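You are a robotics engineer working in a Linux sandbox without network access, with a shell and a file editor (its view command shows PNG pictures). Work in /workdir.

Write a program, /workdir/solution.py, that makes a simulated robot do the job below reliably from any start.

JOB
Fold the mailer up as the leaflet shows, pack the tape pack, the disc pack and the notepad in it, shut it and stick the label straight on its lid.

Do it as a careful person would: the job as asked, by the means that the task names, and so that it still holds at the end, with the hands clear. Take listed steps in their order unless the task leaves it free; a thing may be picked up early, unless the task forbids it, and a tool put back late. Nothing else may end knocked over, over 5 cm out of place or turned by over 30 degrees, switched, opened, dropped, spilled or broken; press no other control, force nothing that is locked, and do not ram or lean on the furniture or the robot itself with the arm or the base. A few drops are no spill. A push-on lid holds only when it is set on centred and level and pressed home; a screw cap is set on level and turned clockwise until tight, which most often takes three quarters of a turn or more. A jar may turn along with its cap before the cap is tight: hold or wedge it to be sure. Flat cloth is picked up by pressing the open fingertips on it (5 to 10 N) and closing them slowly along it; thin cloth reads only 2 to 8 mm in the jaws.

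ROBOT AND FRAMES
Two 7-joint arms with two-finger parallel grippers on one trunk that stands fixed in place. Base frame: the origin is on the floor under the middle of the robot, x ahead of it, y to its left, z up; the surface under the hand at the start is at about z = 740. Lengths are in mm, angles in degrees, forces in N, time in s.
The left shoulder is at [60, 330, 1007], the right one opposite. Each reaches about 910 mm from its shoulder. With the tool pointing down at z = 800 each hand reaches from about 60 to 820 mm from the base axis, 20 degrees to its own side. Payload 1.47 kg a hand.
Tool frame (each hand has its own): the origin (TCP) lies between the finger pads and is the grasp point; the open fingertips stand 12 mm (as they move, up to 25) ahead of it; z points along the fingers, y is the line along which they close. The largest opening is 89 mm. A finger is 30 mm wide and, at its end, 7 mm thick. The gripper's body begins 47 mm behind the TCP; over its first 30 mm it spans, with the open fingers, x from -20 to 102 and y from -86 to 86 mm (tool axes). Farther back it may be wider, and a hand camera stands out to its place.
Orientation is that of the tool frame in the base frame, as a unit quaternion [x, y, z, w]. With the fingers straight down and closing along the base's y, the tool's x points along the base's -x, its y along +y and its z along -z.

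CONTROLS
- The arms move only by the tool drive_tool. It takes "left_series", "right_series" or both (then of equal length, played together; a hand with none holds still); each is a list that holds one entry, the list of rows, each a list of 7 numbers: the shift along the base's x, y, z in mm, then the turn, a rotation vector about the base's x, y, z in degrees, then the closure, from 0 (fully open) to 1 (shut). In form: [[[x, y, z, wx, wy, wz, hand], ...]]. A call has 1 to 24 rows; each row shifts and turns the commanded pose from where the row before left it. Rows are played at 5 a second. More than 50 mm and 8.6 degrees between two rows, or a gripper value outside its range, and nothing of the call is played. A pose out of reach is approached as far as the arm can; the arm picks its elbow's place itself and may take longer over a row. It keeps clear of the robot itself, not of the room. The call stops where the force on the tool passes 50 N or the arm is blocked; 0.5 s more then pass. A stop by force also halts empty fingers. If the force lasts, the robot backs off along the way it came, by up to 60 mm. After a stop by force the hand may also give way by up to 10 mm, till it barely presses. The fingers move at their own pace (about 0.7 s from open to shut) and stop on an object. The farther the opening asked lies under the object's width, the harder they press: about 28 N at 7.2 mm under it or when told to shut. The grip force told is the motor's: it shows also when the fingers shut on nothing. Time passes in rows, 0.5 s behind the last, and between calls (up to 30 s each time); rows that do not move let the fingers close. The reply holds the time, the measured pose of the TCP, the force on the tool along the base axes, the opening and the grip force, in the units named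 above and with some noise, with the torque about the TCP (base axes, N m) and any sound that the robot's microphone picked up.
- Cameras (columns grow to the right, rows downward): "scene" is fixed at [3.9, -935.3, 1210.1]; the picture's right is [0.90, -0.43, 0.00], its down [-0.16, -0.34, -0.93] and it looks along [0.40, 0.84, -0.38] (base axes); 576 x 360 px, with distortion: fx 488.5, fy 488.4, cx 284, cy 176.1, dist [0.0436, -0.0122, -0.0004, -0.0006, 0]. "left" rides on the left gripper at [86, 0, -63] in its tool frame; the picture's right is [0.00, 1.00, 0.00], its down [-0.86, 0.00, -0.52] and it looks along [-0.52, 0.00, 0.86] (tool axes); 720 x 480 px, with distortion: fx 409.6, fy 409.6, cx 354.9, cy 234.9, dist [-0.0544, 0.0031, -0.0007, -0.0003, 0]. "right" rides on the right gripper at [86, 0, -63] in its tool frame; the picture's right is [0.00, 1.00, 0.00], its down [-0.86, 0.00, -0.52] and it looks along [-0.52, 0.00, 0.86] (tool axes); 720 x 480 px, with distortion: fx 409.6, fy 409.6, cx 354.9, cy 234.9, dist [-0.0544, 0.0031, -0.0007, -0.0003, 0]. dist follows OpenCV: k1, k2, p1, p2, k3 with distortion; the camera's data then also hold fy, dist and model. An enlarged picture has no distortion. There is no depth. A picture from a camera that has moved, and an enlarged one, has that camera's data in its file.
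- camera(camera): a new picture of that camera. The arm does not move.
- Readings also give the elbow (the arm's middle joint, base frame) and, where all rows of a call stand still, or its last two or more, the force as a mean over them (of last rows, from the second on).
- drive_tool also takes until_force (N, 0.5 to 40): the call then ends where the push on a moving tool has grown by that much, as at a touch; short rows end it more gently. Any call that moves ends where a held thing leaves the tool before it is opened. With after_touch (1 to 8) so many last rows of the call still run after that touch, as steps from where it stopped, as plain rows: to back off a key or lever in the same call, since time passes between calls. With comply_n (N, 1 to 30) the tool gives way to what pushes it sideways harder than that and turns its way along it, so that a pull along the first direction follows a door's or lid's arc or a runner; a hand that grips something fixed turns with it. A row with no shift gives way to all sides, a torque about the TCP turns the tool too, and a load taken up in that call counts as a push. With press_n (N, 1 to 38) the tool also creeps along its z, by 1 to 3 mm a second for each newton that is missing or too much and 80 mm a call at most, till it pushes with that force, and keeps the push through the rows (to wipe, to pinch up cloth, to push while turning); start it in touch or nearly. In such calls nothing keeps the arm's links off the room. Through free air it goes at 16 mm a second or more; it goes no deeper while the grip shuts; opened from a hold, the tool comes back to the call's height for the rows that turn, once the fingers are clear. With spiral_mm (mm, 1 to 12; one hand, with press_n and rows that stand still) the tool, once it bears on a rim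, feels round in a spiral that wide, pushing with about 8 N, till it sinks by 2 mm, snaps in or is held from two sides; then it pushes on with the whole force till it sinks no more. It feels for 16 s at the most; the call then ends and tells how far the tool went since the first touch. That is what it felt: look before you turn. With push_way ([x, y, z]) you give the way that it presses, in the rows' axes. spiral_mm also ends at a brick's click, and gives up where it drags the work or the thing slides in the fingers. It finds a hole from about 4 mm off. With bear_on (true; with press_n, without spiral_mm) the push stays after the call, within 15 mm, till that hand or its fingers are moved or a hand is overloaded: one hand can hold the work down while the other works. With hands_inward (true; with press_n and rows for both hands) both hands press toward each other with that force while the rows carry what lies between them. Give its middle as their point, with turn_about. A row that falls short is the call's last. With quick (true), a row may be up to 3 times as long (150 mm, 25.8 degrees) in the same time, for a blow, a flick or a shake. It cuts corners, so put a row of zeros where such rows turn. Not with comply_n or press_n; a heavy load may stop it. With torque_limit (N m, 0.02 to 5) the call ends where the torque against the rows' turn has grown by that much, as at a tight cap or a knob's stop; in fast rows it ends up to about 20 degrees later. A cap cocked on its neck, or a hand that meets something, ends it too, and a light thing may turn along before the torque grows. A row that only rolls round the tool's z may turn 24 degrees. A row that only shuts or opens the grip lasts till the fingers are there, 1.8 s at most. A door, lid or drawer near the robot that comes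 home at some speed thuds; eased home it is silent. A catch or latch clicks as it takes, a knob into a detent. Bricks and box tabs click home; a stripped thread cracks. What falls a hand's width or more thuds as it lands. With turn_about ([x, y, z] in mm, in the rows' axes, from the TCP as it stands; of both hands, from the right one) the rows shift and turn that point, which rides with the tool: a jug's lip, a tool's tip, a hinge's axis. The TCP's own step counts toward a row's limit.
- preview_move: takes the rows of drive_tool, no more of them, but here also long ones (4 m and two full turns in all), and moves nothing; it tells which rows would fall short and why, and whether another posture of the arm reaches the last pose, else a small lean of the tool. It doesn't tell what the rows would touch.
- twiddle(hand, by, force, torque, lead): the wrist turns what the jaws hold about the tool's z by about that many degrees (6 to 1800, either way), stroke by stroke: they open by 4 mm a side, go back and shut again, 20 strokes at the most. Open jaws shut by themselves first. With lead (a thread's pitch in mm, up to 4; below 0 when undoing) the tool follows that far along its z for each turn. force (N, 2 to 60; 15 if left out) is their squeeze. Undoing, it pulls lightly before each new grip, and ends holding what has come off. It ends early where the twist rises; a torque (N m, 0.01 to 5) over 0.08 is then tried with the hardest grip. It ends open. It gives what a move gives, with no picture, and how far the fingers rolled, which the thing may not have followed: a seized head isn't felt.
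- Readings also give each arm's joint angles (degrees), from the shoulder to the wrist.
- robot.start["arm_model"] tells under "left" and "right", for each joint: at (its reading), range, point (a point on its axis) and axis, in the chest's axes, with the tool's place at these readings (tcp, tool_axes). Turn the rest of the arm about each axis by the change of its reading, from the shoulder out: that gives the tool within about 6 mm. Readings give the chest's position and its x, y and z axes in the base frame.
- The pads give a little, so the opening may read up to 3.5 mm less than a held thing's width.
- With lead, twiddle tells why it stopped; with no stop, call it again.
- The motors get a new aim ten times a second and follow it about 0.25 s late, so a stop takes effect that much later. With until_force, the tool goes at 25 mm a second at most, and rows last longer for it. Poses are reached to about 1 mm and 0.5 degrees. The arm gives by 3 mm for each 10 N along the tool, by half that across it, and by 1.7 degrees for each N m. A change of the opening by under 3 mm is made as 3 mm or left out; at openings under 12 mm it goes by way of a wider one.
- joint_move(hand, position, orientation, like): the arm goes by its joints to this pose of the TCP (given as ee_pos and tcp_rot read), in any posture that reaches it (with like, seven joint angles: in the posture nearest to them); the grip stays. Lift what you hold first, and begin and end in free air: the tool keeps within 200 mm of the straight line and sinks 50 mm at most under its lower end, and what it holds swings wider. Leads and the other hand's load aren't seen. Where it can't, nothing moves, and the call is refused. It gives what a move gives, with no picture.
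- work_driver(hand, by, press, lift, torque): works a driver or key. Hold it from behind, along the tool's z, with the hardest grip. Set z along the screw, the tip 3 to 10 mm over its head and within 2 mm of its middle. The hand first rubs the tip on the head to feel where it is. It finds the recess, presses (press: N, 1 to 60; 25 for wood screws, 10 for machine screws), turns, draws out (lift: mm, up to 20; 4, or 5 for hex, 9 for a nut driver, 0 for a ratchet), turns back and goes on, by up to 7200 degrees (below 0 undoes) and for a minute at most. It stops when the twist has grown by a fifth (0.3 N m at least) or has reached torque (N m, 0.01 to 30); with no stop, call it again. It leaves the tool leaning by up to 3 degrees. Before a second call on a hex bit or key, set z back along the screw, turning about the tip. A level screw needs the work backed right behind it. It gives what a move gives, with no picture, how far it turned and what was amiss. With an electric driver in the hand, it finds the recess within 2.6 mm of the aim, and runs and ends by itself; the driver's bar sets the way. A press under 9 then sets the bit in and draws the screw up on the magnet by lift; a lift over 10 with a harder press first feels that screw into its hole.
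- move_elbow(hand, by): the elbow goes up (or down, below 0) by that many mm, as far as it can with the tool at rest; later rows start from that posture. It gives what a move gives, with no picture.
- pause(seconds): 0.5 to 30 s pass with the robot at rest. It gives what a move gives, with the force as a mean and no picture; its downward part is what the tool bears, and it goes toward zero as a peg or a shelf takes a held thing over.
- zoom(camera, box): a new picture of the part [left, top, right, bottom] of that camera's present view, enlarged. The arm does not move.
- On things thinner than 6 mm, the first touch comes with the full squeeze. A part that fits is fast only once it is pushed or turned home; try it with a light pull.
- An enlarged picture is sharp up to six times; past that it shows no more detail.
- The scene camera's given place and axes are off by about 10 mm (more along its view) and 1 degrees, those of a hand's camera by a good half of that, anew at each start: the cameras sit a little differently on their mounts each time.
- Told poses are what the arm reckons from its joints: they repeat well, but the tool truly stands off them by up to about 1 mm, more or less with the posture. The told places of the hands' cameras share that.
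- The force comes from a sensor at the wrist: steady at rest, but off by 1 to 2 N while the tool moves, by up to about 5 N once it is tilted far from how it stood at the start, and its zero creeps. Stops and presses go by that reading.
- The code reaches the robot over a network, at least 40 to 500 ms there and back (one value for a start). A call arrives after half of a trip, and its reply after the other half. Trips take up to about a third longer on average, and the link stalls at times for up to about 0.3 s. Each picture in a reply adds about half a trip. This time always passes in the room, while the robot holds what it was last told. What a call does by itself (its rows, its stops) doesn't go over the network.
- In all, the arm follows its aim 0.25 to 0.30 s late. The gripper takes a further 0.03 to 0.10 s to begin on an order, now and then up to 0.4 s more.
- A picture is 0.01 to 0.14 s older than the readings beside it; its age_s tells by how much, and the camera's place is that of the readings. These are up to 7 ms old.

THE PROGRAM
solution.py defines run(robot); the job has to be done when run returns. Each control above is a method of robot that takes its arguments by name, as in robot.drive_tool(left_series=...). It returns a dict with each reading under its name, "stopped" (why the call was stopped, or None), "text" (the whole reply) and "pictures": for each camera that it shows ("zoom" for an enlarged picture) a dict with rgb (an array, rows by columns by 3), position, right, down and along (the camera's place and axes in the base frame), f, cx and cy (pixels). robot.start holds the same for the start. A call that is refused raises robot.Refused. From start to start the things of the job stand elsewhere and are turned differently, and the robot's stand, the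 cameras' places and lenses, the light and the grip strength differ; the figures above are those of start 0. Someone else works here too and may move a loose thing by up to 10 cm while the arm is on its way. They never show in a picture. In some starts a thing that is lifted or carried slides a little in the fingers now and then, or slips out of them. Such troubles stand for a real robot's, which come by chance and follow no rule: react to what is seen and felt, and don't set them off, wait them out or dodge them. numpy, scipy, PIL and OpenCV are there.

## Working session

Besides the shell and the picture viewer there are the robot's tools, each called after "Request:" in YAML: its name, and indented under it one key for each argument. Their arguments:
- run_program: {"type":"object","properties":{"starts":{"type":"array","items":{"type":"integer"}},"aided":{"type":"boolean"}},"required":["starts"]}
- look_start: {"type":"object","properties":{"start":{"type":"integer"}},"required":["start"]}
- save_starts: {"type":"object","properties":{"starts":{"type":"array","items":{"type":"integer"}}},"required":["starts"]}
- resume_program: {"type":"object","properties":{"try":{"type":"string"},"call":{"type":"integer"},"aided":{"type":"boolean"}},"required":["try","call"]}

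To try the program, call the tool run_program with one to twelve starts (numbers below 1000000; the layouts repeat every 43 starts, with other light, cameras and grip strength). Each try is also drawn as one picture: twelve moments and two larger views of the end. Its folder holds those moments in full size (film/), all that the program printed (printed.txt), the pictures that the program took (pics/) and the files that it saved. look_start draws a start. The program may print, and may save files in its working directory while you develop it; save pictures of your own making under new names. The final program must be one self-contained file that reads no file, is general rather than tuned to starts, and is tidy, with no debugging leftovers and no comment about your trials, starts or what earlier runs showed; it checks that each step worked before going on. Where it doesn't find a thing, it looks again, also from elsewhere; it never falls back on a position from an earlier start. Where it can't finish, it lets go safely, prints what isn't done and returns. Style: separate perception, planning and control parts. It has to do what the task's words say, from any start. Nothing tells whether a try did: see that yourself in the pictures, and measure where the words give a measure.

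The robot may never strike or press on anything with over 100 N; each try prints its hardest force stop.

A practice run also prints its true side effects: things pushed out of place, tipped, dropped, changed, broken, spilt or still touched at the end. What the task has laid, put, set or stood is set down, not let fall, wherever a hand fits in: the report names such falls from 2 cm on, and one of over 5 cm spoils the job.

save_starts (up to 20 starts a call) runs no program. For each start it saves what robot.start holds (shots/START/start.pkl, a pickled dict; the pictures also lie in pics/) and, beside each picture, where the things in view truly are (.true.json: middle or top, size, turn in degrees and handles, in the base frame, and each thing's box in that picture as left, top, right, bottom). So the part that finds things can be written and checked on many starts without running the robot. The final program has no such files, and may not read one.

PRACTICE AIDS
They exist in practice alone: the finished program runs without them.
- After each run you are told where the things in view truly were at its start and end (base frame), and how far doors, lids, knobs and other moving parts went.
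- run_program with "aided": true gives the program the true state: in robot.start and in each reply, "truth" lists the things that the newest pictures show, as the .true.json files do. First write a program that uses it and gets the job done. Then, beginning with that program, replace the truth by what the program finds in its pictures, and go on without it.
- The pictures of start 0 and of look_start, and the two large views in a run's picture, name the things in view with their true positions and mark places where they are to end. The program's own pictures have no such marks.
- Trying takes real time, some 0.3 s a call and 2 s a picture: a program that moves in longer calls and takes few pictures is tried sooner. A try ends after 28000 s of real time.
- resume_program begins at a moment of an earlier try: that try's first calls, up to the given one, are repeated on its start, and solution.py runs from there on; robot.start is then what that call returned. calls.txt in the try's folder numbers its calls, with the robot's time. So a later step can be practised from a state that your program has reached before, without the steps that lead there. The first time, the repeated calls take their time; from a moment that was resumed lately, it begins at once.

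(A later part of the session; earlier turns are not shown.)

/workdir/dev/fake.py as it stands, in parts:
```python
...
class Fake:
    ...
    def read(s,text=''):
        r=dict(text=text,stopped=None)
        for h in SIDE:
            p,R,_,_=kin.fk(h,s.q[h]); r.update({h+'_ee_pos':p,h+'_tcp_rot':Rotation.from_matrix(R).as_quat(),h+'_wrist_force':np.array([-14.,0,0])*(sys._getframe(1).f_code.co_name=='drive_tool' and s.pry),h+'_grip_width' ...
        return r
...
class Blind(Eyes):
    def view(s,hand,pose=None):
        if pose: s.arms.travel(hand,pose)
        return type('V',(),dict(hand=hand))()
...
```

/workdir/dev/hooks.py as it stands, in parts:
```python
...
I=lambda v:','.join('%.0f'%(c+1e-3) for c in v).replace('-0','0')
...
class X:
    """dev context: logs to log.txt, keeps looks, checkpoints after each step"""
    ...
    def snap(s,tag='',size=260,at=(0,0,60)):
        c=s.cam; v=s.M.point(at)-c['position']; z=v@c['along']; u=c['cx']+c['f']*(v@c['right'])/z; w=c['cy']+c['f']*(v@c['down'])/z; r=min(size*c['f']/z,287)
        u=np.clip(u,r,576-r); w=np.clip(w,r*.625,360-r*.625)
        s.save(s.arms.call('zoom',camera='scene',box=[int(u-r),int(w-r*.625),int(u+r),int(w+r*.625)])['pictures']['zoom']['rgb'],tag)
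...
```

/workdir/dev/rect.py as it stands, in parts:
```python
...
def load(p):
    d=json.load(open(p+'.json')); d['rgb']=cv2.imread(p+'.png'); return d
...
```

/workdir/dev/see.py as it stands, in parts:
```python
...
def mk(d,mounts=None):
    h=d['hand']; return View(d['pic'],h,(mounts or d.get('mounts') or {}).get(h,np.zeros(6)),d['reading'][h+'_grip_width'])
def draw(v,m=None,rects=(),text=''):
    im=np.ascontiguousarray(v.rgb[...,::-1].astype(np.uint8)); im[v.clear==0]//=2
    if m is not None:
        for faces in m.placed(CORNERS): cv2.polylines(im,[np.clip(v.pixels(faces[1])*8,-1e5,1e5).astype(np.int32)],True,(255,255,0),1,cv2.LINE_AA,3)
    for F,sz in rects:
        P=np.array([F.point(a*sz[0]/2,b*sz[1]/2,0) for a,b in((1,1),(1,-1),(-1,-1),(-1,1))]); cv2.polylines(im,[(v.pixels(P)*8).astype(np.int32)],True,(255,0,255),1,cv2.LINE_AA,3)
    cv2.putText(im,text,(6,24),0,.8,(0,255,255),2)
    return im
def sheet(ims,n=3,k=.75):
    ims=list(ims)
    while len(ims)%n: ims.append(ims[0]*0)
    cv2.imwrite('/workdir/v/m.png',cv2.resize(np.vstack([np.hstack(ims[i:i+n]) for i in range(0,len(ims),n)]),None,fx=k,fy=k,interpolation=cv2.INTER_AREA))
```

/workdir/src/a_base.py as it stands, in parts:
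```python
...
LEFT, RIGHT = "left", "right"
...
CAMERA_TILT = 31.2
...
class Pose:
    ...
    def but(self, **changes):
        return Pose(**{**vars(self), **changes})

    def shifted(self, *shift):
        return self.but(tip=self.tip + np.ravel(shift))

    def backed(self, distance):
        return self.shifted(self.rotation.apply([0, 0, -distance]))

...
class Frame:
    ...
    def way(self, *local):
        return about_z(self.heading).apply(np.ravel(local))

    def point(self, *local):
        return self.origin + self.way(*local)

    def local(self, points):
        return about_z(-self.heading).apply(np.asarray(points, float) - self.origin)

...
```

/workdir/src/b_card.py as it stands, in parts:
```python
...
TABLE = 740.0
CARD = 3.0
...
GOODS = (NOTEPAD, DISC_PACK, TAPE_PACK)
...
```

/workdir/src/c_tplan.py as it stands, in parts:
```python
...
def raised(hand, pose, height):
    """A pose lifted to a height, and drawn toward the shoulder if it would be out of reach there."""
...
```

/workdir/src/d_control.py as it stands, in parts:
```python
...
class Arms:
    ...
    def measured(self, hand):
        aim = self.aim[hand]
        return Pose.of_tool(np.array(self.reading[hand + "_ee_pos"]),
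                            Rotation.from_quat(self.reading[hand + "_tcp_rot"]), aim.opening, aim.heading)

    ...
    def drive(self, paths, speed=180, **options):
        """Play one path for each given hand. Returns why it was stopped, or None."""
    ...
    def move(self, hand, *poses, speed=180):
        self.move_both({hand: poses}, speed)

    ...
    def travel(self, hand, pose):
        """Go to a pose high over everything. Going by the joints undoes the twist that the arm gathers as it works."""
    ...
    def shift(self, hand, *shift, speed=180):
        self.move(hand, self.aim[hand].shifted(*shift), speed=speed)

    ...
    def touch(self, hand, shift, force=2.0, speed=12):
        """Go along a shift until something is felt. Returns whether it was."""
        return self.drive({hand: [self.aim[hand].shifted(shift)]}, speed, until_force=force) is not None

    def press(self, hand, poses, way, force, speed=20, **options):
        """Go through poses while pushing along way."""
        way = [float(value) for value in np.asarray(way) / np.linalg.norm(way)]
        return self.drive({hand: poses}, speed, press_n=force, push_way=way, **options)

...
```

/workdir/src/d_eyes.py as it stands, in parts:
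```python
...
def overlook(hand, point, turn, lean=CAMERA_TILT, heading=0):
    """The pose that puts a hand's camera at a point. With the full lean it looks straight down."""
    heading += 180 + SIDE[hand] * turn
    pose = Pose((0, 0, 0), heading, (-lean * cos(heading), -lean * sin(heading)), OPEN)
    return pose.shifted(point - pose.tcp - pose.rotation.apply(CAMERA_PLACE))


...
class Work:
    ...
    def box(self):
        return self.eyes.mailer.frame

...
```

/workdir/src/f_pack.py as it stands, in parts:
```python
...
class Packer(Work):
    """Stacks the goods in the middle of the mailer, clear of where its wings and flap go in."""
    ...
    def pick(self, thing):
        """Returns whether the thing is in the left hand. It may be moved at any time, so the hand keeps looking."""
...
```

```bash
cd /workdir; cat src/c_tplan.py src/d_control.py src/z_run.py; cat dev/exp_drop.py; cat dev/see.py; cat dev/hooks.py
```

```text
# ---------------------------------------------------------------- planning: what an arm reaches

def shoulder(hand):
    return vec(60, SIDE[hand] * 330, 1007)


def in_reach(hand, pose):
    """Whether the wrist is near enough to the shoulder to leave the elbow bent."""
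    along = pose.rotation.apply([0, 0, 1])
    flange = pose.tcp - 247 * along - shoulder(hand)
    return np.hypot(flange @ along, np.linalg.norm(np.cross(flange, along)) - 76) < 638


def raised(hand, pose, height):
    """A pose lifted to a height, and drawn toward the shoulder if it would be out of reach there."""
    if pose.tip[2] >= height:
        return pose
    pose = pose.shifted(0, 0, height - pose.tip[2])
    while not in_reach(hand, pose):
        pose = pose.shifted((shoulder(hand) - pose.tip) * (0.02, 0.02, 0))
    return pose


def elbow_up(hand, pose):
    """Rough joint angles for a hand that points down, with the shoulder untwisted and the elbow over the arm."""
    x, y, _ = pose.tcp - shoulder(hand)
    inward = np.degrees(np.arctan2(-SIDE[hand] * y, x))
    return vec(inward - 10, 0, 10, 110, 0, 75, inward + SIDE[hand] * (pose.heading - 180) - 180)


def posture(model, hand, pose, rough):
    """The joint angles that reach a pose with the shoulder's twist as in some rough ones."""
    def misses(angles):
        turn, shift = np.eye(3), shoulder(hand) * (0, 0, 1)
        for by, axis, point in zip(angles - model["at"], model["axis"], model["point"]):
            step = cv2.Rodrigues(np.radians(by) * np.array(axis))[0]
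            turn, shift = turn @ step, shift + turn @ (point - step @ point)
        askew = Rotation.from_matrix(turn @ np.transpose(model["tool_axes"])) * pose.rotation.inv()
        return np.r_[turn @ model["tcp"] + shift - pose.tcp, 5 * askew.as_rotvec(degrees=True),
                     (angles - rough) * (0.02, 0.02, 0.5, 0.02, 0.02, 0.02, 0.02)]

    return least_squares(misses, rough, max_nfev=20).x


# ---------------------------------------------------------------- planning: where the mailer lies for each step

# A station: the least, best and greatest x, y and heading at which both arms reach their work, and the zones
# (x from, to, y from, to in the mailer's frame) taken up by the card, by fingers at the table, and by a hand's body.
Station = namedtuple("Station", "x y heading card fingers body")
SPREAD_CARD = [(-60, 60, -256, 256), (-85, 0, -100, 100)]
FLAT_CARD = SPREAD_CARD + [(66, 250, -158, 158), (250, 322, -88, 88)]
FOR_BACK_CREASE = Station((360, 430, 450), (-200, -100, -10), (0, 0, 8), FLAT_CARD, [], [(-140, 0, -160, 160)])
FOR_WALLS = FOR_BACK_CREASE._replace(x=(410, 430, 450), card=SPREAD_CARD + [(66, 220, -158, 158)])
FOR_RIGHT_EARS = Station((420, 450, 520), (-200, -70, 60), (-8, 0, 4), SPREAD_CARD, [],
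                         [(-200, -100, -220, 0), (-100, 50, -280, 0), (50, 200, -296, 0)])
FOR_LEFT_SIDE = Station((420, 450, 510), (-220, -100, 40), (-8, 0, 4), SPREAD_CARD,
                        [(-50, 0, 0, 296), (-80, 150, 0, 205)], [(-110, 0, -160, 0)])
FOR_RIGHT_SIDE = Station((470, 490, 540), (-160, -20, 130), (-8, 0, 12), [(-60, 60, -256, 0), (-85, 62, -100, 125)], [],
                         [(-100, 30, -420, 0)])
FOR_PACKING = Station((450, 470, 490), (-150, -70, -40), (0, 0, 0), [(-80, 66, -125, 125)], [(-60, 66, 0, 215)],
                      [(-200, 66, -225, 0)])


def zone_points(zones):
    return np.concatenate([rim([(x0, y0), (x1, y0), (x1, y1), (x0, y1)], 12)[:, 0] for x0, x1, y0, y1 in zones])


class Site:
    """The table's front edge, and how far each place is from anything that stands there and from the tall feeder."""

    FRAME, HALF, PITCH = Frame((500, 0, TABLE), 0), 170, 4
    MARGIN = 20

    def __init__(self, taken, label):
        def feeder(front):
            corners = np.array([label.point(x, y, 0) for x, y in ((-58, front), (58, front), (58, 93), (-58, 93))])
            cells = self.cells(corners[:, :2]).astype(np.int32)
            return cv2.fillConvexPoly(np.zeros(taken.shape, np.uint8), cells, 1) > 0

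        along = self.FRAME.origin[0] + self.PITCH * np.arange(-self.HALF, self.HALF + 1)
        floor = taken[self.HALF - 75:self.HALF + 75].mean(0) > 0.6
        self.edge = along[floor & (along < 450)].max(initial=0)
        taken = taken & (along > self.edge + 16)
        self.from_feeder = signed_distances(feeder(-44)) * self.PITCH
        self.from_any = signed_distances((taken & (self.from_feeder > 50)) | feeder(-21)) * self.PITCH

    def cells(self, points):
        from_middle = np.round((points - self.FRAME.origin[:2]) / self.PITCH).astype(int)
        return np.clip(from_middle + self.HALF, 0, 2 * self.HALF)

    def crowding(self, distances, zones, places):
        """For each place (x, y, heading), by how much the zones lack their margin there."""
        x, y = zone_points(zones).T
        along, across = cos(places[..., 2:]), sin(places[..., 2:])
        cells = self.cells(np.stack([x * along - y * across, x * across + y * along], -1) + places[..., None, :2])
        return np.maximum(self.MARGIN - distances[cells[..., 1], cells[..., 0]].min(-1), 0)

    def place(self, station):
        """The mailer's frame for a station."""
        ranges = station.x, station.y, station.heading
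        places = np.stack(np.meshgrid(*[np.arange(least, most + 1, step) for (least, _, most), step
                                        in zip(ranges, (10, 5, 4))]), -1).reshape(-1, 3)
        cost = (self.crowding(self.from_any, station.card + station.fingers, places) ** 2
                + self.crowding(self.from_feeder, station.body, places) ** 2
                + np.maximum(self.edge + HALF_DEPTH + 10 - places[:, 0], 0)
                + abs(places - [best for _, best, _ in ranges]) @ (0.3, 0.1, 3))
        x, y, heading = places[cost.argmin()]
        return Frame((x, y, TABLE), heading)

    def route(self, start, station):
        """Two frames that take the mailer to a station with its card clear of what stands around."""
        goal = self.place(station)
        first, last = (vec(*frame.origin[:2], frame.heading) for frame in (start, goal))
        detours = np.stack(np.meshgrid(*[np.arange(-80, 81, 20)] * 2, vec(-0.5, 0, 0.5) * (last - first)[2]), -1)
        detours = detours.reshape(-1, 3)
        middles = (first + last) / 2 + detours
        parts = np.linspace(0, 1, 7)[1:, None, None]
        ways = np.concatenate([first + (middles - first) * parts, middles + (last - middles) * parts])
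        cost = (self.crowding(self.from_any, station.card, ways) ** 2).mean(0) + abs(detours) @ (0.3, 0.3, 0.3)
        x, y, heading = middles[cost.argmin()]
        return Frame((x, y, TABLE), heading), goal


# ---------------------------------------------------------------- control: the arms

class Arms:
    """Moves the two hands through poses and keeps track of what they were last told."""

    ROW_TIME = 0.2
    ROWS_A_CALL = 24
    UNLOADED = 2.5
    GIVE = 0.6
    HAND_LEVEL = (-28, 55, -52, 125, 65, 128, -97)
    CLEAR = TABLE + 310

    def __init__(self, robot):
        self.robot = robot
        self.reading = robot.start
        self.bearing = {}
        self.unplayed = {}
        self.clicks = 0
        self.aim = {hand: Pose((0, 0, 0), 180, opening=OPEN) for hand in SIDE}
        for hand in SIDE:
            self.aim[hand] = self.measured(hand)

    def call(self, control, **arguments):
        reply = getattr(self.robot, control)(**arguments)
        if "left_ee_pos" in reply:
            self.reading = reply
        self.clicks += sum(line.count("click") for line in reply["text"].splitlines() if "heard" in line)
        return reply

    def measured(self, hand):
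        aim = self.aim[hand]
        return Pose.of_tool(np.array(self.reading[hand + "_ee_pos"]),
                            Rotation.from_quat(self.reading[hand + "_tcp_rot"]), aim.opening, aim.heading)

    def force(self, hand):
        return np.array(self.reading[hand + "_wrist_force"])

    def width(self, hand):
        return self.reading[hand + "_grip_width"]

    def holds(self, hand):
        """Whether something keeps the fingers from shutting as far as they were told."""
        return self.width(hand) > self.aim[hand].opening + 1.2

    def rows(self, paths, speed):
        """The poses that each hand passes through, row by row."""
        now = {hand: self.aim[hand] for hand in paths}
        series = {hand: [] for hand in paths}
        for index in range(max(map(len, paths.values()))):
            goal = {hand: path[min(index, len(path) - 1)] for hand, path in paths.items()}
            count = 1
            for hand in paths:
                a, b = now[hand], goal[hand]
                turn = abs(b.heading - a.heading) + np.linalg.norm(b.lean - a.lean)
                length = np.linalg.norm(b.tip - a.tip) / (speed * self.ROW_TIME)
                count = max(count, length, turn / 8, abs(b.opening - a.opening) / 25)
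            count = int(np.ceil(count - 1e-6))
            for hand in paths:
                series[hand] += [now[hand].towards(goal[hand], (k + 1) / count) for k in range(count)]
            now = goal
        return series

    @staticmethod
    def row(before, after):
        turn = (after.rotation * before.rotation.inv()).as_rotvec(degrees=True)
        closure = np.clip(1 - after.opening / OPEN, 0, 1)
        return [float(value) for value in (*(after.tcp - before.tcp), *turn, closure)]

    def drive(self, paths, speed=180, **options):
        """Play one path for each given hand. Returns why it was stopped, or None."""
        for hand in paths:
            if np.linalg.norm(self.force(hand)) < self.UNLOADED:
                self.aim[hand] = self.measured(hand)
        series = self.rows(paths, speed)
        for first in range(0, len(next(iter(series.values()))), self.ROWS_A_CALL):
            arguments = {}
            for hand, poses in series.items():
                poses = [self.aim[hand]] + poses[first:first + self.ROWS_A_CALL]
                arguments[hand + "_series"] = [[self.row(a, b) for a, b in zip(poses, poses[1:])]]
                self.aim[hand] = poses[-1]
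            reply = self.call("drive_tool", **arguments, **options)
            stopped = reply["stopped"]
            if not stopped and "out of reach" in reply["text"]:
                if any(self.measured(hand).apart(self.aim[hand]) > 8 for hand in series):
                    stopped = "out of reach"
            if stopped or options:
                for hand in series:
                    self.aim[hand] = self.measured(hand)
            if stopped:
                row = re.search(r"in row (\d+)", stopped)
                played = first + int(row.group(1)) - 1 if row else first
                self.unplayed = {hand: poses[min(played, len(poses) - 1):] for hand, poses in series.items()}
                return stopped
        return None

    def move(self, hand, *poses, speed=180):
        self.move_both({hand: poses}, speed)

    def move_both(self, paths, speed=180):
        """Play the paths to their ends. Card that springs off the pads stops a call, but does no harm."""
        stopped = self.drive(paths, speed)
        for _ in range(4):
            if not stopped or "left the tool" not in stopped:
                break
            stopped = self.drive(self.unplayed, speed)
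        if stopped:
            raise Failure("a move was " + stopped)

    def swing(self, hand, pose, rough=None):
        """Go to a pose in free air by the joints, into a posture far from their ends. Returns whether it could."""
        rough = elbow_up(hand, pose) if rough is None else rough
        angles = posture(self.robot.start["arm_model"][hand], hand, pose, rough)
        try:
            self.call("joint_move", hand=hand, position=pose.tcp.tolist(), orientation=pose.rotation.as_quat().tolist(),
                      like=angles.tolist())
        except self.robot.Refused:
            return False
        self.aim[hand] = pose.but(opening=self.aim[hand].opening)
        self.aim[hand] = self.measured(hand)
        return True

    def travel(self, hand, pose):
        """Go to a pose high over everything. Going by the joints undoes the twist that the arm gathers as it works."""
        if self.aim[hand].tip[2] < self.CLEAR - 5:
            self.move(hand, raised(hand, self.aim[hand], self.CLEAR), speed=230)
        high = raised(hand, pose, self.CLEAR)
        if not self.swing(hand, high):
            self.move(hand, high, speed=230)
        if high is not pose or self.aim[hand].opening != pose.opening:
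            self.move(hand, pose, speed=230)

    def park(self, hand):
        turn = np.clip(SIDE[hand] * (self.aim[hand].heading - 180), 45, 225)
        aside = Frame((450, SIDE[hand] * 420, self.CLEAR), 0)
        self.travel(hand, aside.pose(hand, (0, 0, 0), turn, opening=self.aim[hand].opening))

    def raise_elbow(self, hand):
        self.call("move_elbow", hand=hand, by=200)

    def shift(self, hand, *shift, speed=180):
        self.move(hand, self.aim[hand].shifted(*shift), speed=speed)

    def wait(self, seconds):
        self.call("pause", seconds=seconds)

    def jaws(self, hand, opening):
        """Open or shut the fingers with the wrist at rest. Returns the width that they came to."""
        aim = self.aim[hand]
        after = Pose.of_tool(aim.tcp, aim.rotation, opening, aim.heading)
        self.call("drive_tool", **{hand + "_series": [[self.row(after, after)]]})
        self.aim[hand] = after
        return self.width(hand)

    def touch(self, hand, shift, force=2.0, speed=12):
        """Go along a shift until something is felt. Returns whether it was."""
        return self.drive({hand: [self.aim[hand].shifted(shift)]}, speed, until_force=force) is not None

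    def press(self, hand, poses, way, force, speed=20, **options):
        """Go through poses while pushing along way."""
        way = [float(value) for value in np.asarray(way) / np.linalg.norm(way)]
        return self.drive({hand: poses}, speed, press_n=force, push_way=way, **options)

    def bear(self, hand, force, way):
        """Push, and keep pushing until this hand is moved again."""
        self.press(hand, [self.aim[hand]] * 4, way, force, bear_on=True)
        self.bearing[hand] = np.asarray(way) / np.linalg.norm(way) * force * self.GIVE - (0, 0, 20)

    def ease_off(self, hand):
        """End a push by going back the way it came and up, so that the hand drags nothing along."""
        self.drive({hand: [self.aim[hand].shifted(-self.bearing.pop(hand))]}, 50)

    def set_down(self, hand):
        """Lower whatever the hand may carry until it rests on something, and open."""
        if self.holds(hand):
            self.touch(hand, (0, 0, TABLE - self.aim[hand].tip[2]), 3, 25)
        self.jaws(hand, min(self.width(hand) + 20, OPEN))

    def let_go(self, hand):
        """End whatever the hand is doing, and take it out of the way."""
        if hand in self.bearing:
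            self.ease_off(hand)
        self.set_down(hand)
        if self.aim[hand].tip[2] < self.CLEAR - 5:
            self.drive({hand: [self.aim[hand].backed(80)]}, 60)
        self.park(hand)


# ---------------------------------------------------------------- the job

TASKS = ("fold the walls up", "fold the ears in", "roll the side walls over", "pack the goods", "shut the lid",
         "stick the label on")


def take_stock(arms, eyes):
    """Look the table over. Returns the site as planning sees it."""
    for hand, side in SIDE.items():
        arms.swing(hand, overlook(hand, vec(490, side * 200, 1280), 180))
    views = eyes.survey()
    for thing in GOODS:
        any(eyes.spot(view, thing, (480, 300), 330, (MAT,)) for view in views[:5])
    label = eyes.spot(views[1], LABEL, (430, -430), 260, (FEEDER,)) or eyes.search(RIGHT, LABEL, (FEEDER,))
    return Site(taken_places(views, Site.FRAME, Site.HALF, Site.PITCH), label)


def job(arms, eyes, site):
    """The steps of each of the tasks."""
    folder, packer, closer, labeller = (kind(arms, eyes, site) for kind in (Folder, Packer, Closer, Labeller))
    return [(folder.take_up_front_wall, folder.stand_up_walls), (folder.fold_right_ears, folder.fold_left_ears),
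            (folder.fold_left_side, folder.fold_right_side), (packer.pack,), (closer.shut,),
            (labeller.lay, labeller.press_on)]


def run(robot):
    arms = Arms(robot)
    eyes = Eyes(arms)
    done = 0
    try:
        for task in job(arms, eyes, take_stock(arms, eyes)):
            for step in task:
                step()
            done += 1
        print("The mailer is folded, packed, shut and labelled.")
    except (Failure, robot.Refused) as trouble:
        for hand in SIDE:
            with suppress(Failure, robot.Refused):
                arms.let_go(hand)
        print(f"Stopped, since {trouble}. Not done: {', '.join(TASKS[done:])}.")
def run(robot):
    x=X(robot,resume=('084_start157','6')); a,e=x.arms,x.eyes; P=Packer(a,e,x.site)
    ys=eval(open('/workdir/v/par.txt').read()); floor=CARD
    for thing,y in zip(GOODS,ys):
        if y is None: P.pack_thing(thing,floor); floor+=thing.size[2]; continue
        assert P.pick(thing); w=thing.size[1]
        seat,above=(p.but(opening=w-4) for p in P.seat(thing,floor))
        a.move(LEFT,raised(LEFT,a.aim[LEFT],TABLE+90),above.but(tip=P.box.point(-50,280,90)),speed=150)
        y-=40; at=lambda y,o=0:above.shifted(P.box.way(0,y,0)).but(opening=w-4+o)
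        a.drive({LEFT:[at(200),at(y+80),at(y+40),at(y,14),at(max(y-40,-10),14)]},200)
        v=e.view(LEFT,overlook(LEFT,P.box.point(-30,110,330),90,CAMERA_TILT)); x.save(v.rgb.astype(np.uint8),f'{thing.name} {y}')
        t=x.d.T[thing.name]; print(thing.name,y+40,I(P.box.local(t['centre'])),{k:v for k,v in t.items() if k in('yaw','tilt')})
import sys,pickle,glob,time; sys.path.insert(0,'/workdir/dev')
for _f in sorted(glob.glob('/workdir/src/*.py')): exec(open(_f).read())
np.set_printoptions(precision=1,suppress=True,linewidth=200)
def looks(run,pat=''):
    return [pickle.load(open(f,'rb')) for f in sorted(glob.glob(f'/workdir/runs/{run}/look_*{pat}*.pkl'))]
def mk(d,mounts=None):
    h=d['hand']; return View(d['pic'],h,(mounts or d.get('mounts') or {}).get(h,np.zeros(6)),d['reading'][h+'_grip_width'])
def draw(v,m=None,rects=(),text=''):
    im=np.ascontiguousarray(v.rgb[...,::-1].astype(np.uint8)); im[v.clear==0]//=2
    if m is not None:
        for faces in m.placed(CORNERS): cv2.polylines(im,[np.clip(v.pixels(faces[1])*8,-1e5,1e5).astype(np.int32)],True,(255,255,0),1,cv2.LINE_AA,3)
    for F,sz in rects:
        P=np.array([F.point(a*sz[0]/2,b*sz[1]/2,0) for a,b in((1,1),(1,-1),(-1,-1),(-1,1))]); cv2.polylines(im,[(v.pixels(P)*8).astype(np.int32)],True,(255,0,255),1,cv2.LINE_AA,3)
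    cv2.putText(im,text,(6,24),0,.8,(0,255,255),2)
    return im
def sheet(ims,n=3,k=.75):
    ims=list(ims)
    while len(ims)%n: ims.append(ims[0]*0)
    cv2.imwrite('/workdir/v/m.png',cv2.resize(np.vstack([np.hstack(ims[i:i+n]) for i in range(0,len(ims),n)]),None,fx=k,fy=k,interpolation=cv2.INTER_AREA))
import sys,traceback; sys.path.insert(0,'/workdir/dev')
from drv import *
KINDS={k.__name__:k for k in (Pose,Frame,Mailer,Site)}
def plain(o):
    if type(o).__name__ in KINDS: return ('#',type(o).__name__,plain(vars(o)))
    return {k:plain(v) for k,v in o.items()} if isinstance(o,dict) else o
def unplain(o):
    if isinstance(o,tuple) and len(o)==3 and isinstance(o[0],str) and o[0]=='#':
        r=object.__new__(KINDS[o[1]]); r.__dict__.update(unplain(o[2])); return r
    return {k:unplain(v) for k,v in o.items()} if isinstance(o,dict) else o
I=lambda v:','.join('%.0f'%(c+1e-3) for c in v).replace('-0','0')
TN={'front':'front wall','back':'back wall','lid':'lid','flap':'tuck flap','left wing':'left lid wing','right wing':'right lid wing'}
class X:
    """dev context: logs to log.txt, keeps looks, checkpoints after each step"""
    def __init__(s,robot,resume=None,truth=False):
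        s.d=Dev(robot); s.log=open('log.txt','w',buffering=1); s.d.log=s.log; s.arms=a=Arms(s.d); s.eyes=e=Eyes(a); s.site=None; s.last={}; s.ms=''; s.next=0; s.use_truth=truth
        s.cam={k:v for k,v in robot.start['pictures']['scene'].items() if k!='rgb'} if 'scene' in robot.start.get('pictures',{}) else None
        if resume:
            st=pickle.load(open(glob.glob(f'/workdir/runs/{resume[0]}*/ck_{resume[1]}.pkl')[0],'rb')); T=st.pop('T'); st=unplain(st)
            s.d.n=st['n']; s.d.T={**T,**s.d.T}; a.aim=st['aim']; a.bearing=st['bearing']; e.mounts,e.mailer,e.places=st['mounts'],st['mailer'],st['places']; s.site=st['site']; s.next=st['next']; s.cam=st['cam']
        call,view,fit,spot=a.call,e.view,e.fit_mailer,e.spot
        def who():
            fr=sys._getframe(2)
            while fr.f_locals.get('self') in(a,e) or fr.f_code.co_name in('hold_down','hover','traced','kept','fitted','spotted','<listcomp>','<genexpr>'): fr=fr.f_back
            return fr.f_code.co_name[:12]
        def traced(control,**k):
            r=call(control,**k)
            if control in('drive_tool','joint_move','pause','move_elbow'): s.st(who()+{'joint_move':'*','move_elbow':'^'}.get(control,''),[h for h in SIDE if h+'_series' in k or k.get('hand')==h])
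            return r
        def kept(hand,pose=None):
            if pose: a.travel(hand,pose)
            p=a.call('camera',camera=hand)['pictures'][hand]
            pickle.dump(dict(pic=p,hand=hand,tag=who(),T=s.d.T,seen=s.d.seen,mounts=e.mounts,mailer=plain(e.mailer),reading={k:v for k,v in a.reading.items() if k not in('pictures','truth')}),open('look_%03d_%s.pkl'%(s.d.n,who()),'wb'))
            return View(p,hand,e.mounts[hand],a.width(hand))
        def fitted(v,free=(),*r,**k):
            m=fit(v,free,*r,**k); T=s.d.T; t=s.true_frame()
            if t:
                s.say(s.d.n,'SEE',who(),'ag %.2f'%m.agreement,'err',m.frame.local(t.origin)[:2],'%.1f'%wrap(t.heading-m.frame.heading),'moved',I(e.mailer.frame.local(m.frame.origin)[:2]),*['%s %.0f/%.0f'%(n,m.folds[n],T.get('mailer '+TN[n],{}).get('now',-99)) for n in free if n in TN])
                if s.use_truth: m=Mailer(t,{**e.mailer.folds,**{n:T['mailer '+TN[n]]['now'] for n in free if 'mailer '+TN[n] in T}},1)
            else: s.say(s.d.n,'SEE',who(),'ag %.2f'%m.agreement,'moved',I(e.mailer.frame.local(m.frame.origin)[:2]),*['%s %.0f'%(n,m.folds[n]) for n in free])
            return m
        def spotted(v,thing,*r):
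            p=spot(v,thing,*r); t=s.d.T.get(thing.name)
            s.say(s.d.n,'SPOT',who(),thing.name,p and ((p.origin[:2]-t['centre'][:2],'%.1f'%wrap(p.heading-t['yaw'])) if t else (I(e.mailer.frame.local(p.origin)),'%.1f'%wrap(p.heading-e.mailer.frame.heading))))
            return p
        def confirmed(v,thing,*r):
            p=conf(v,thing,*r); s.say(s.d.n,'CONF',thing.name,p and ('%.2f'%confirm_thing(v,thing,p)[0],e.places[thing.name].local(p.origin))); return p
        conf=e.confirm; gl=e.glimpse
        def glimpsed(v,thing,f,*r):
            p=gl(v,thing,f,*r); s.say(s.d.n,'GLIMPSE',p and (f.local(p.origin)[:2],'%.1f'%wrap(p.heading-f.heading))); return p
        e.glimpse=glimpsed
        global find_drooping
        fd=find_drooping
        def drooping(v,f,*r):
            p=fd(v,f,*r); s.say(s.d.n,'GLIMPSE droop',p and (f.local(p.origin)[:2],'%.1f'%wrap(p.heading-f.heading))); return p
        find_drooping=drooping
        lg=a.let_go
        def letgo(h): s.say(s.d.n,'RETRY',h,sys.exc_info()[1]); lg(h)
        a.let_go=letgo
        a.call,e.view,e.fit_mailer,e.spot,e.confirm=traced,kept,fitted,spotted,confirmed
    def say(s,*t): print(*t,file=s.log)
    @property
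    def M(s): return s.eyes.mailer.frame if s.eyes.mailer else Frame((0,0,740),0)
    def ck(s,tag):
        e=s.eyes; pickle.dump(dict(T=s.d.T,**plain(dict(n=s.d.n,aim=s.arms.aim,bearing=s.arms.bearing,mounts=e.mounts,mailer=e.mailer,places=e.places,site=s.site,next=s.next,cam=s.cam))),open(f'ck_{tag}.pkl','wb')); s.say('CK',tag,s.d.n,'t',s.arms.reading['time'],'box',I(s.M.origin[:2]),'%.0f'%s.M.heading)
    def true_frame(s):
        m=s.d.T.get('mailer'); return m and Frame((m['centre'][0],m['centre'][1],740),m['yaw']+90)
    def st(s,tag='',hands=(LEFT,RIGHT)):
        a=s.arms; M=s.M; m=s.d.T.get('mailer'); new=[]
        hs=' '.join(f"{h[0].upper()}({I(M.local(a.measured(h).tip))})F({I(about_z(-M.heading).apply(a.force(h)))})w{a.width(h):.1f}g{a.reading[h+'_grasp_force']:.0f} E({I(a.reading[h+'_elbow'])})J({I(a.reading[h+'_joint angles'])})" for h in hands)
        ms=f"M({I(M.local(m['centre']))}) {m['yaw']+90-M.heading:.0f} t{m['tilt']}" if m else ''
        an=dict(re.split('[=?]',t) for t in angles(s.d).split())
        for k in {**s.last,**an}:
            v=float(an.get(k,0))
            if abs(v-s.last.get(k,0))>=2: new.append('%s=%.0f'%(k,v)); s.last[k]=v
        if ms==s.ms: ms=''
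        else: s.ms=ms
        s.say(f"{s.d.n} {tag} {hs} {' '.join(new)} {ms}")
    def snap(s,tag='',size=260,at=(0,0,60)):
        c=s.cam; v=s.M.point(at)-c['position']; z=v@c['along']; u=c['cx']+c['f']*(v@c['right'])/z; w=c['cy']+c['f']*(v@c['down'])/z; r=min(size*c['f']/z,287)
        u=np.clip(u,r,576-r); w=np.clip(w,r*.625,360-r*.625)
        s.save(s.arms.call('zoom',camera='scene',box=[int(u-r),int(w-r*.625),int(u+r),int(w+r*.625)])['pictures']['zoom']['rgb'],tag)
    def hand(s,h,tag=''): s.save(s.arms.call('camera',camera=h)['pictures'][h]['rgb'],tag)
    def save(s,im,tag):
        im=cv2.resize(np.ascontiguousarray(im[...,::-1]),(576,360),interpolation=cv2.INTER_AREA); cv2.putText(im,f'{s.d.n} {tag}',(4,18),0,.6,(0,255,255),2)
        s.d.k+=1; cv2.imwrite('dbg_%02d.png'%s.d.k,im)
    def go(s,last=99):
        try:
            if not s.site: s.site=take_stock(s.arms,s.eyes); s.say('mounts',s.eyes.mounts,'ag',s.eyes.mailer.agreement); s.ck('0')
            for k,step in list(enumerate(sum(job(s.arms,s.eyes,s.site),())))[s.next:last]:
                s.say('==',step.__name__); step(); s.next=k+1; s.ck(str(k+1))
            print('DONE',s.next); return True
        except Exception as err:
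            tb=traceback.extract_tb(err.__traceback__); print('FAILED',s.d.n,type(err).__name__,err,[f.name for f in tb][1:]); s.say('FAILED',err,traceback.format_exc() if not isinstance(err,Failure) else ''); s.snap('fail',200)
```

```bash
cd /workdir; ls runs | tail -20; ls runs/085* runs/086* | head -60; cat dev/tint.py; cat dev/dbg.py
```

```text
083_start123
083_start132
083_start95
083_start96
083_start97
083_start98
084_start129
084_start130
084_start134
084_start135
084_start152
084_start154
084_start155
084_start156
084_start157
084_start160
084_start161
084_start162
085_start157
086_start157
runs/085_start157:
calls.txt
dbg_01.png
dbg_02.png
dbg_03.png
film
film.png
log.txt
look_219_pick.pkl
look_221_pick.pkl
look_231_run.pkl
look_235_pick.pkl
look_237_pick.pkl
look_247_run.pkl
look_251_pick.pkl
look_253_pick.pkl
look_263_run.pkl
pics
printed.txt
rec.pkl
solution.py

runs/086_start157:
calls.txt
dbg_01.png
dbg_02.png
dbg_03.png
film
film.png
log.txt
look_219_pick.pkl
look_221_pick.pkl
look_231_run.pkl
look_235_pick.pkl
look_237_pick.pkl
look_247_run.pkl
look_251_pick.pkl
look_253_pick.pkl
look_263_run.pkl
pics
printed.txt
rec.pkl
solution.py
exec(open('dev/see.py').read())
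S={}
def add(k,v): S.setdefault(k,[]).append(v)
for f in sorted(glob.glob('runs/08[346]*/look_*pick*')+glob.glob('runs/08[346]*/look_*check_tray*')+glob.glob('runs/086*/look_*run*')+glob.glob('runs/07[1]*/look_*pick*')):
    d=pickle.load(open(f,'rb')); v=mk(d); r,y,b=tints(cv2.GaussianBlur(v.rgb,(0,0),1))
    wood=(r>0.05)&(r<0.4)&(y>0.15)&(b>90)&(v.clear>0)
    if wood.mean()<.15: continue
    t=np.array([np.median(r[wood]),np.median(y[wood])]); add('table',(*t,np.median(b[wood])))
    def at(k,P):
        p=v.pixels(np.array(P)).round().astype(int); p=p[(p[:,0]>2)&(p[:,0]<717)&(p[:,1]>2)&(p[:,1]<477)]; p=p[v.clear[p[:,1],p[:,0]]>0]
        if len(p)>=4: add(k,(np.median(r[p[:,1],p[:,0]])-t[0],np.median(y[p[:,1],p[:,0]])-t[1],np.median(b[p[:,1],p[:,0]])))
    inb=[g for g in GOODS if g.name in d['T'] and d['T'][g.name]['centre'][1]<60]
    for g in GOODS:
        T=d['T'].get(g.name)
        if not T or T.get('tilt',0) not in(0,180) or (g in inb and g is not inb[-1]): continue
        F=Frame(np.array(T['centre'])+(0,0,g.size[2]/2),T['yaw']); a,c=g.size[0]/2-5,g.size[1]/2-4
        at(g.name+(' in' if g in inb else ''),[F.point(x,s*c,0) for x in np.linspace(-a,a,9) for s in(1,-1)])
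    T=d['T'].get('goods board')
    if T: F=Frame(np.array(T['centre'])+(0,0,4),T['yaw']); at('mat',[F.point(s*66,x,0) for x in np.linspace(-140,140,9) for s in(1,-1)])
    c=is_card(v.rgb)
    if c.mean()>.05: add('card',(np.median(r[c])-t[0],np.median(y[c])-t[1],np.median(b[c]))); add('card5',(np.percentile(r[c],5)-t[0],0,0))
    add('woodlo',(np.percentile(r[wood],2)-t[0],np.percentile(y[wood],2)-t[1],0)); add('woodhi',(np.percentile(r[wood],98)-t[0],np.percentile(y[wood],98)-t[1],0))
np.set_printoptions(precision=2)
for k,v in sorted(S.items()): v=np.array(v); print('%-13s %3d'%(k,len(v)),'red',np.percentile(v[:,0],(0,5,50,95,100)),'yel',np.percentile(v[:,1],(0,5,50,95,100)),'br',np.percentile(v[:,2],(0,50,100)).round())
import sys,glob,cv2,numpy as np
# dbg.py RUN [cols] [scale] [slice]
fs=sorted(glob.glob(f'/workdir/runs/{sys.argv[1]}*/dbg_*.png')); n=int(sys.argv[2]) if len(sys.argv)>2 else 4; k=float(sys.argv[3]) if len(sys.argv)>3 else .7
if len(sys.argv)>4: fs=eval('fs[%s]'%sys.argv[4])
ims=[cv2.imread(f) for f in fs]
while len(ims)%n: ims.append(ims[0]*0)
cv2.imwrite('/workdir/v/m.png',cv2.resize(np.vstack([np.hstack(ims[i:i+n]) for i in range(0,len(ims),n)]),None,fx=k,fy=k,interpolation=cv2.INTER_AREA))
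```

```bash
cd /workdir; cat > v/a.py <<'E'
exec(open('/workdir/dev/see.py').read())
ims=[]
for run in sorted(glob.glob('runs/08[56]*')):
    for f in sorted(glob.glob(run+'/look_*run*.pkl')):
        d=pickle.load(open(f,'rb')); v=mk(d); ims.append(draw(v,text=f[5:8]+f[-14:-4]))
        print(f,{k:(d['T'][k]['centre'],d['T'][k].get('yaw'),d['T'][k].get('tilt')) for k in ('notepad','disc pack','tape pack')})
print(d['T']['tape pack'])
sheet(ims,3,.6)
E
python3 v/a.py
```

```text
runs/085_start157/look_231_run.pkl {'notepad': ([468.0, 75.0, 748.0], -179.0, 0), 'disc pack': ([423.0, 289.0, 756.0], -94.0, 0), 'tape pack': ([323.0, 288.0, 756.0], -87.0, 0)}
runs/085_start157/look_247_run.pkl {'notepad': ([468.0, 75.0, 748.0], -179.0, 0), 'disc pack': ([466.0, 78.0, 765.0], -180.0, 0), 'tape pack': ([323.0, 288.0, 756.0], -87.0, 0)}
runs/085_start157/look_263_run.pkl {'notepad': ([468.0, 75.0, 748.0], -179.0, 0), 'disc pack': ([466.0, 78.0, 765.0], -180.0, 0), 'tape pack': ([436.0, 89.0, 781.0], -90.0, 0)}
runs/086_start157/look_231_run.pkl {'notepad': ([465.0, 89.0, 748.0], -177.0, 180), 'disc pack': ([423.0, 289.0, 756.0], -94.0, 0), 'tape pack': ([323.0, 288.0, 756.0], -87.0, 0)}
runs/086_start157/look_247_run.pkl {'notepad': ([465.0, 89.0, 748.0], -177.0, 180), 'disc pack': ([470.0, -25.0, 751.0], -179.0, 180), 'tape pack': ([323.0, 288.0, 756.0], -87.0, 0)}
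runs/086_start157/look_263_run.pkl {'notepad': ([465.0, 89.0, 748.0], -177.0, 180), 'disc pack': ([470.0, -25.0, 751.0], -179.0, 180), 'tape pack': ([433.0, 72.0, 796.0], -90.0, 36)}
{'name': 'tape pack', 'centre': [433.0, 72.0, 796.0], 'size': [110.0, 45.0, 17.0], 'yaw': -90.0, 'tilt': 36, 'foot_top_z': [757.0, 836.0]}
```

View /workdir/v/m.png

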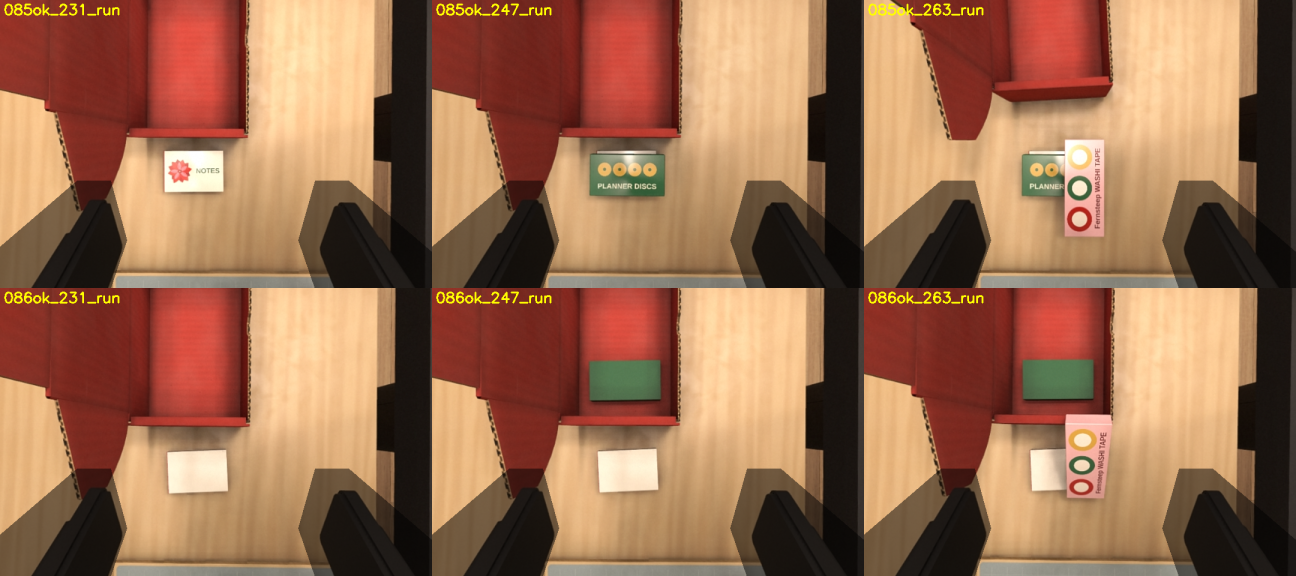

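```bash
cd /workdir; cat v/par.txt; cat runs/086_start157/printed.txt; grep -n "def push_away" -A22 src/e_fold.py; cat dev/build.py; cat > dev/exp_drag.py <<'E'
def drop(x,P,thing,y,floor):
    a=x.arms
    assert P.pick(thing); w=thing.size[1]
    seat,above=(p.but(opening=w-4) for p in P.seat(thing,floor))
    a.move(LEFT,raised(LEFT,a.aim[LEFT],TABLE+90),above.but(tip=P.box.point(-50,280,90)),speed=150)
    y-=40; at=lambda y,o=0:above.shifted(P.box.way(0,y,0)).but(opening=w-4+o)
    a.drive({LEFT:[at(200),at(y+80),at(y+40),at(y,14),at(max(y-40,-10),14)]},200)
def run(robot):
    x=X(robot,resume=('084_start157','6')); a,e=x.arms,x.eyes; P=Packer(a,e,x.site)
    ys=eval(open('/workdir/v/par.txt').read()); floor=CARD
    def tell(thing,tag):
        t=x.d.T[thing.name]; print(thing.name,tag,I(P.box.local(t['centre'])),{k:v for k,v in t.items() if k in('yaw','tilt')},'box',I(P.box.local(x.d.T['mailer']['centre'])),'F',I(a.force(LEFT)),'tip',I(P.box.local(a.measured(LEFT).tip))); return t
    for thing,y,by,force in zip(GOODS,ys,(70,-45),(4,4)):
        drop(x,P,thing,y,floor)
        for k,p in enumerate(((-30,110,330),(-110,60,300),(-10,200,300))):
            v=e.view(LEFT,overlook(LEFT,P.box.point(p),90,CAMERA_TILT))
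        t=tell(thing,'fell'); top=np.array(t['centre'])+(0,0,8.5)
        pose=P.box.pose(LEFT,P.box.local(top),0,(-15,0))
        a.travel(LEFT,pose.backed(130)); a.move(LEFT,pose.shifted(0,0,25)); a.touch(LEFT,(0,0,-35),2,25); tell(thing,'touched')
        print(a.press(LEFT,[a.aim[LEFT]]*2+[a.aim[LEFT].shifted(P.box.way(0,by,0))],(0,0,-1),force,40)); tell(thing,'dragged'); x.snap(thing.name,200)
        a.shift(LEFT,0,0,20); a.move(LEFT,a.aim[LEFT].backed(110)); tell(thing,'left')
E
python3 dev/build.py dev/exp_drag.py
```

```text
(110,92,125)
notepad 110 -4,162,8 {'yaw': -177.0, 'tilt': 180}
disc pack 92 0,48,11 {'yaw': -179.0, 'tilt': 180}
tape pack 125 -36,145,56 {'yaw': -90.0, 'tilt': 36}
34:    def push_away(self):
35-        """Push the blank out if it lies at the table's edge, or nearer to the right shoulder than that arm can bend."""
36-        arms, edge = self.arms, -HALF_DEPTH - WALL - 8
37-        tip = self.prying_pad(edge, 0).tip
38-        lacking = max(self.site.edge + 55 - tip[0], 265 - np.linalg.norm((tip - shoulder(RIGHT))[:2]))
39-        if lacking < 12:
40-            return
41-        pad = partial(self.prying_pad, hand=LEFT)
42-        arms.park(RIGHT)
43-        arms.travel(LEFT, pad(edge, 150))
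44-        self.hover(LEFT, lambda height: {LEFT: pad(edge, height)}, 150)
45-        arms.move(LEFT, pad(-50, 12))
46-        arms.touch(LEFT, (0, 0, -16))
47-        table = arms.aim[LEFT].tip[2] - pad(-50, CARD).tip[2]
48-        arms.move(LEFT, pad(-50, 20), pad(edge, 20), pad(edge, table + 0.7), speed=90)
49-        arms.touch(LEFT, self.box.way(lacking + 10, 0, 0), 12, 25)
50-        arms.shift(LEFT, self.box.way(-8, 0, 30))
51-        self.eyes.check_mailer(LEFT)
52-        arms.park(LEFT)
53-
54-    def pry_front_wall(self, force):
55-        """Press a pad against the flat wall's edge and lift it until its crease gives. Returns whether it stayed on."""
56-        arms, box = self.arms, self.box
import sys,glob
# usage: build.py final | build.py dev/exp.py
src=''.join(open(f).read() for f in sorted(glob.glob('/workdir/src/*.py')))
if sys.argv[1]!='final': src+='\n\n'+open('/workdir/dev/hooks.py').read()+'\n'+open(sys.argv[1]).read()
compile(src,'solution.py','exec')
open('/workdir/solution.py','w').write(src)
```

Request:
resume_program:
  try: "084_start157"
  call: 216
  aided: true

```text
start 157: the program ran to its end; ended at 558 s after 65 calls; force stops 0; side effects: gift discs was dropped, not set down; disc pack was let fall 8 cm into its place; picture: runs/087_start157/film.png
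truly, at the start (base frame, mm): mailer middle [394.0, -74.0, 741.0], turned -119.0 degrees; tape pack middle [323.0, 288.0, 756.0], turned -87.0 degrees; mailer inside top [398.0, -76.0, 743.0], turned -119.0 degrees; disc pack middle [423.0, 289.0, 756.0], turned -94.0 degrees; notepad middle [523.0, 289.0, 756.0], turned -85.0 degrees; label middle [345.0, -400.0, 815.0], turned -110.0 degrees; mailer back wall middle [480.0, -122.0, 741.0], turned to -0.0 degrees (shut 90.0, open 0.0); mailer right back ear middle [417.0, -233.0, 741.0], turned to 0.0 degrees (shut 90.0, open 0.0); mailer lid middle [565.0, -168.0, 741.0], turned to -0.0 degrees (shut 90.0, open 0.0); mailer right outer wall middle [327.0, -197.0, 741.0], turned to 0.0 degrees (shut 90.0, open 0.0); mailer right lid wing middle [507.0, -273.0, 741.0], turned to 0.0 degrees (shut 90.0, open 0.0); mailer left back ear middle [541.0, -9.0, 741.0], turned to 0.0 degrees (shut 90.0, open 0.0); mailer right wall top middle [308.0, -232.0, 741.0], turned to 0.0 degrees (shut 90.0, open 0.0); mailer front wall middle [309.0, -27.0, 741.0], turned to 0.0 degrees (shut 90.0, open 0.0); mailer left outer wall middle [462.0, 48.0, 741.0], turned to 0.0 degrees (shut 90.0, open 0.0); mailer left lid wing middle [622.0, -64.0, 741.0], turned to 0.0 degrees (shut 90.0, open 0.0)
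truly, at the end (base frame, mm): 
truly, parts that move: mailer back wall turns from 90 (shut) to 0 (open) degrees: -0 at the start, -0 to 89.8 on the way, 89.8 at the end; mailer right back ear turns from 90 (shut) to 0 (open) degrees: 0 at the start, 0 to 0 on the way, 0 at the end; mailer lid turns from 90 (shut) to 0 (open) degrees: -0 at the start, -0.3 to -0 on the way, -0.3 at the end; mailer right outer wall turns from 90 (shut) to 0 (open) degrees: 0 at the start, 0 to 89.6 on the way, 89.6 at the end; mailer right lid wing turns from 90 (shut) to 0 (open) degrees: 0 at the start, -0.8 to 0 on the way, -0.8 at the end; mailer left back ear turns from 90 (shut) to 0 (open) degrees: 0 at the start, 0 to 0 on the way, 0 at the end; mailer right wall top turns from 90 (shut) to 0 (open) degrees: 0 at the start, 0 to 91.5 on the way, 91.5 at the end; mailer front wall turns from 90 (shut) to 0 (open) degrees: 0 at the start, 0 to 89.4 on the way, 89.4 at the end
notepad fell -33,101,8 {'yaw': -166.0, 'tilt': 0} box 3,-35,1 F -1,0,0 tip -10,234,191
notepad touched -33,101,8 {'yaw': -166.0, 'tilt': 0} box 3,-35,1 F -1,1,1 tip -33,101,20
None
notepad dragged -33,164,8 {'yaw': -166.0, 'tilt': 0} box 4,-33,1 F -1,-1,5 tip -33,170,20
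notepad left -34,164,8 {'yaw': -166.0, 'tilt': 0} box 4,-33,1 F -1,0,1 tip -62,171,146
disc pack fell -6,114,8 {'yaw': -172.0, 'tilt': 180} box 4,-33,1 F -1,0,1 tip -9,235,192
disc pack touched -6,114,8 {'yaw': -172.0, 'tilt': 180} box 4,-33,1 F -1,1,1 tip -6,114,19
None
disc pack dragged -6,114,8 {'yaw': -172.0, 'tilt': 180} box 4,-33,1 F -1,2,5 tip -5,68,19
disc pack left -6,114,8 {'yaw': -172.0, 'tilt': 180} box 4,-33,1 F -1,1,1 tip -34,68,145
```

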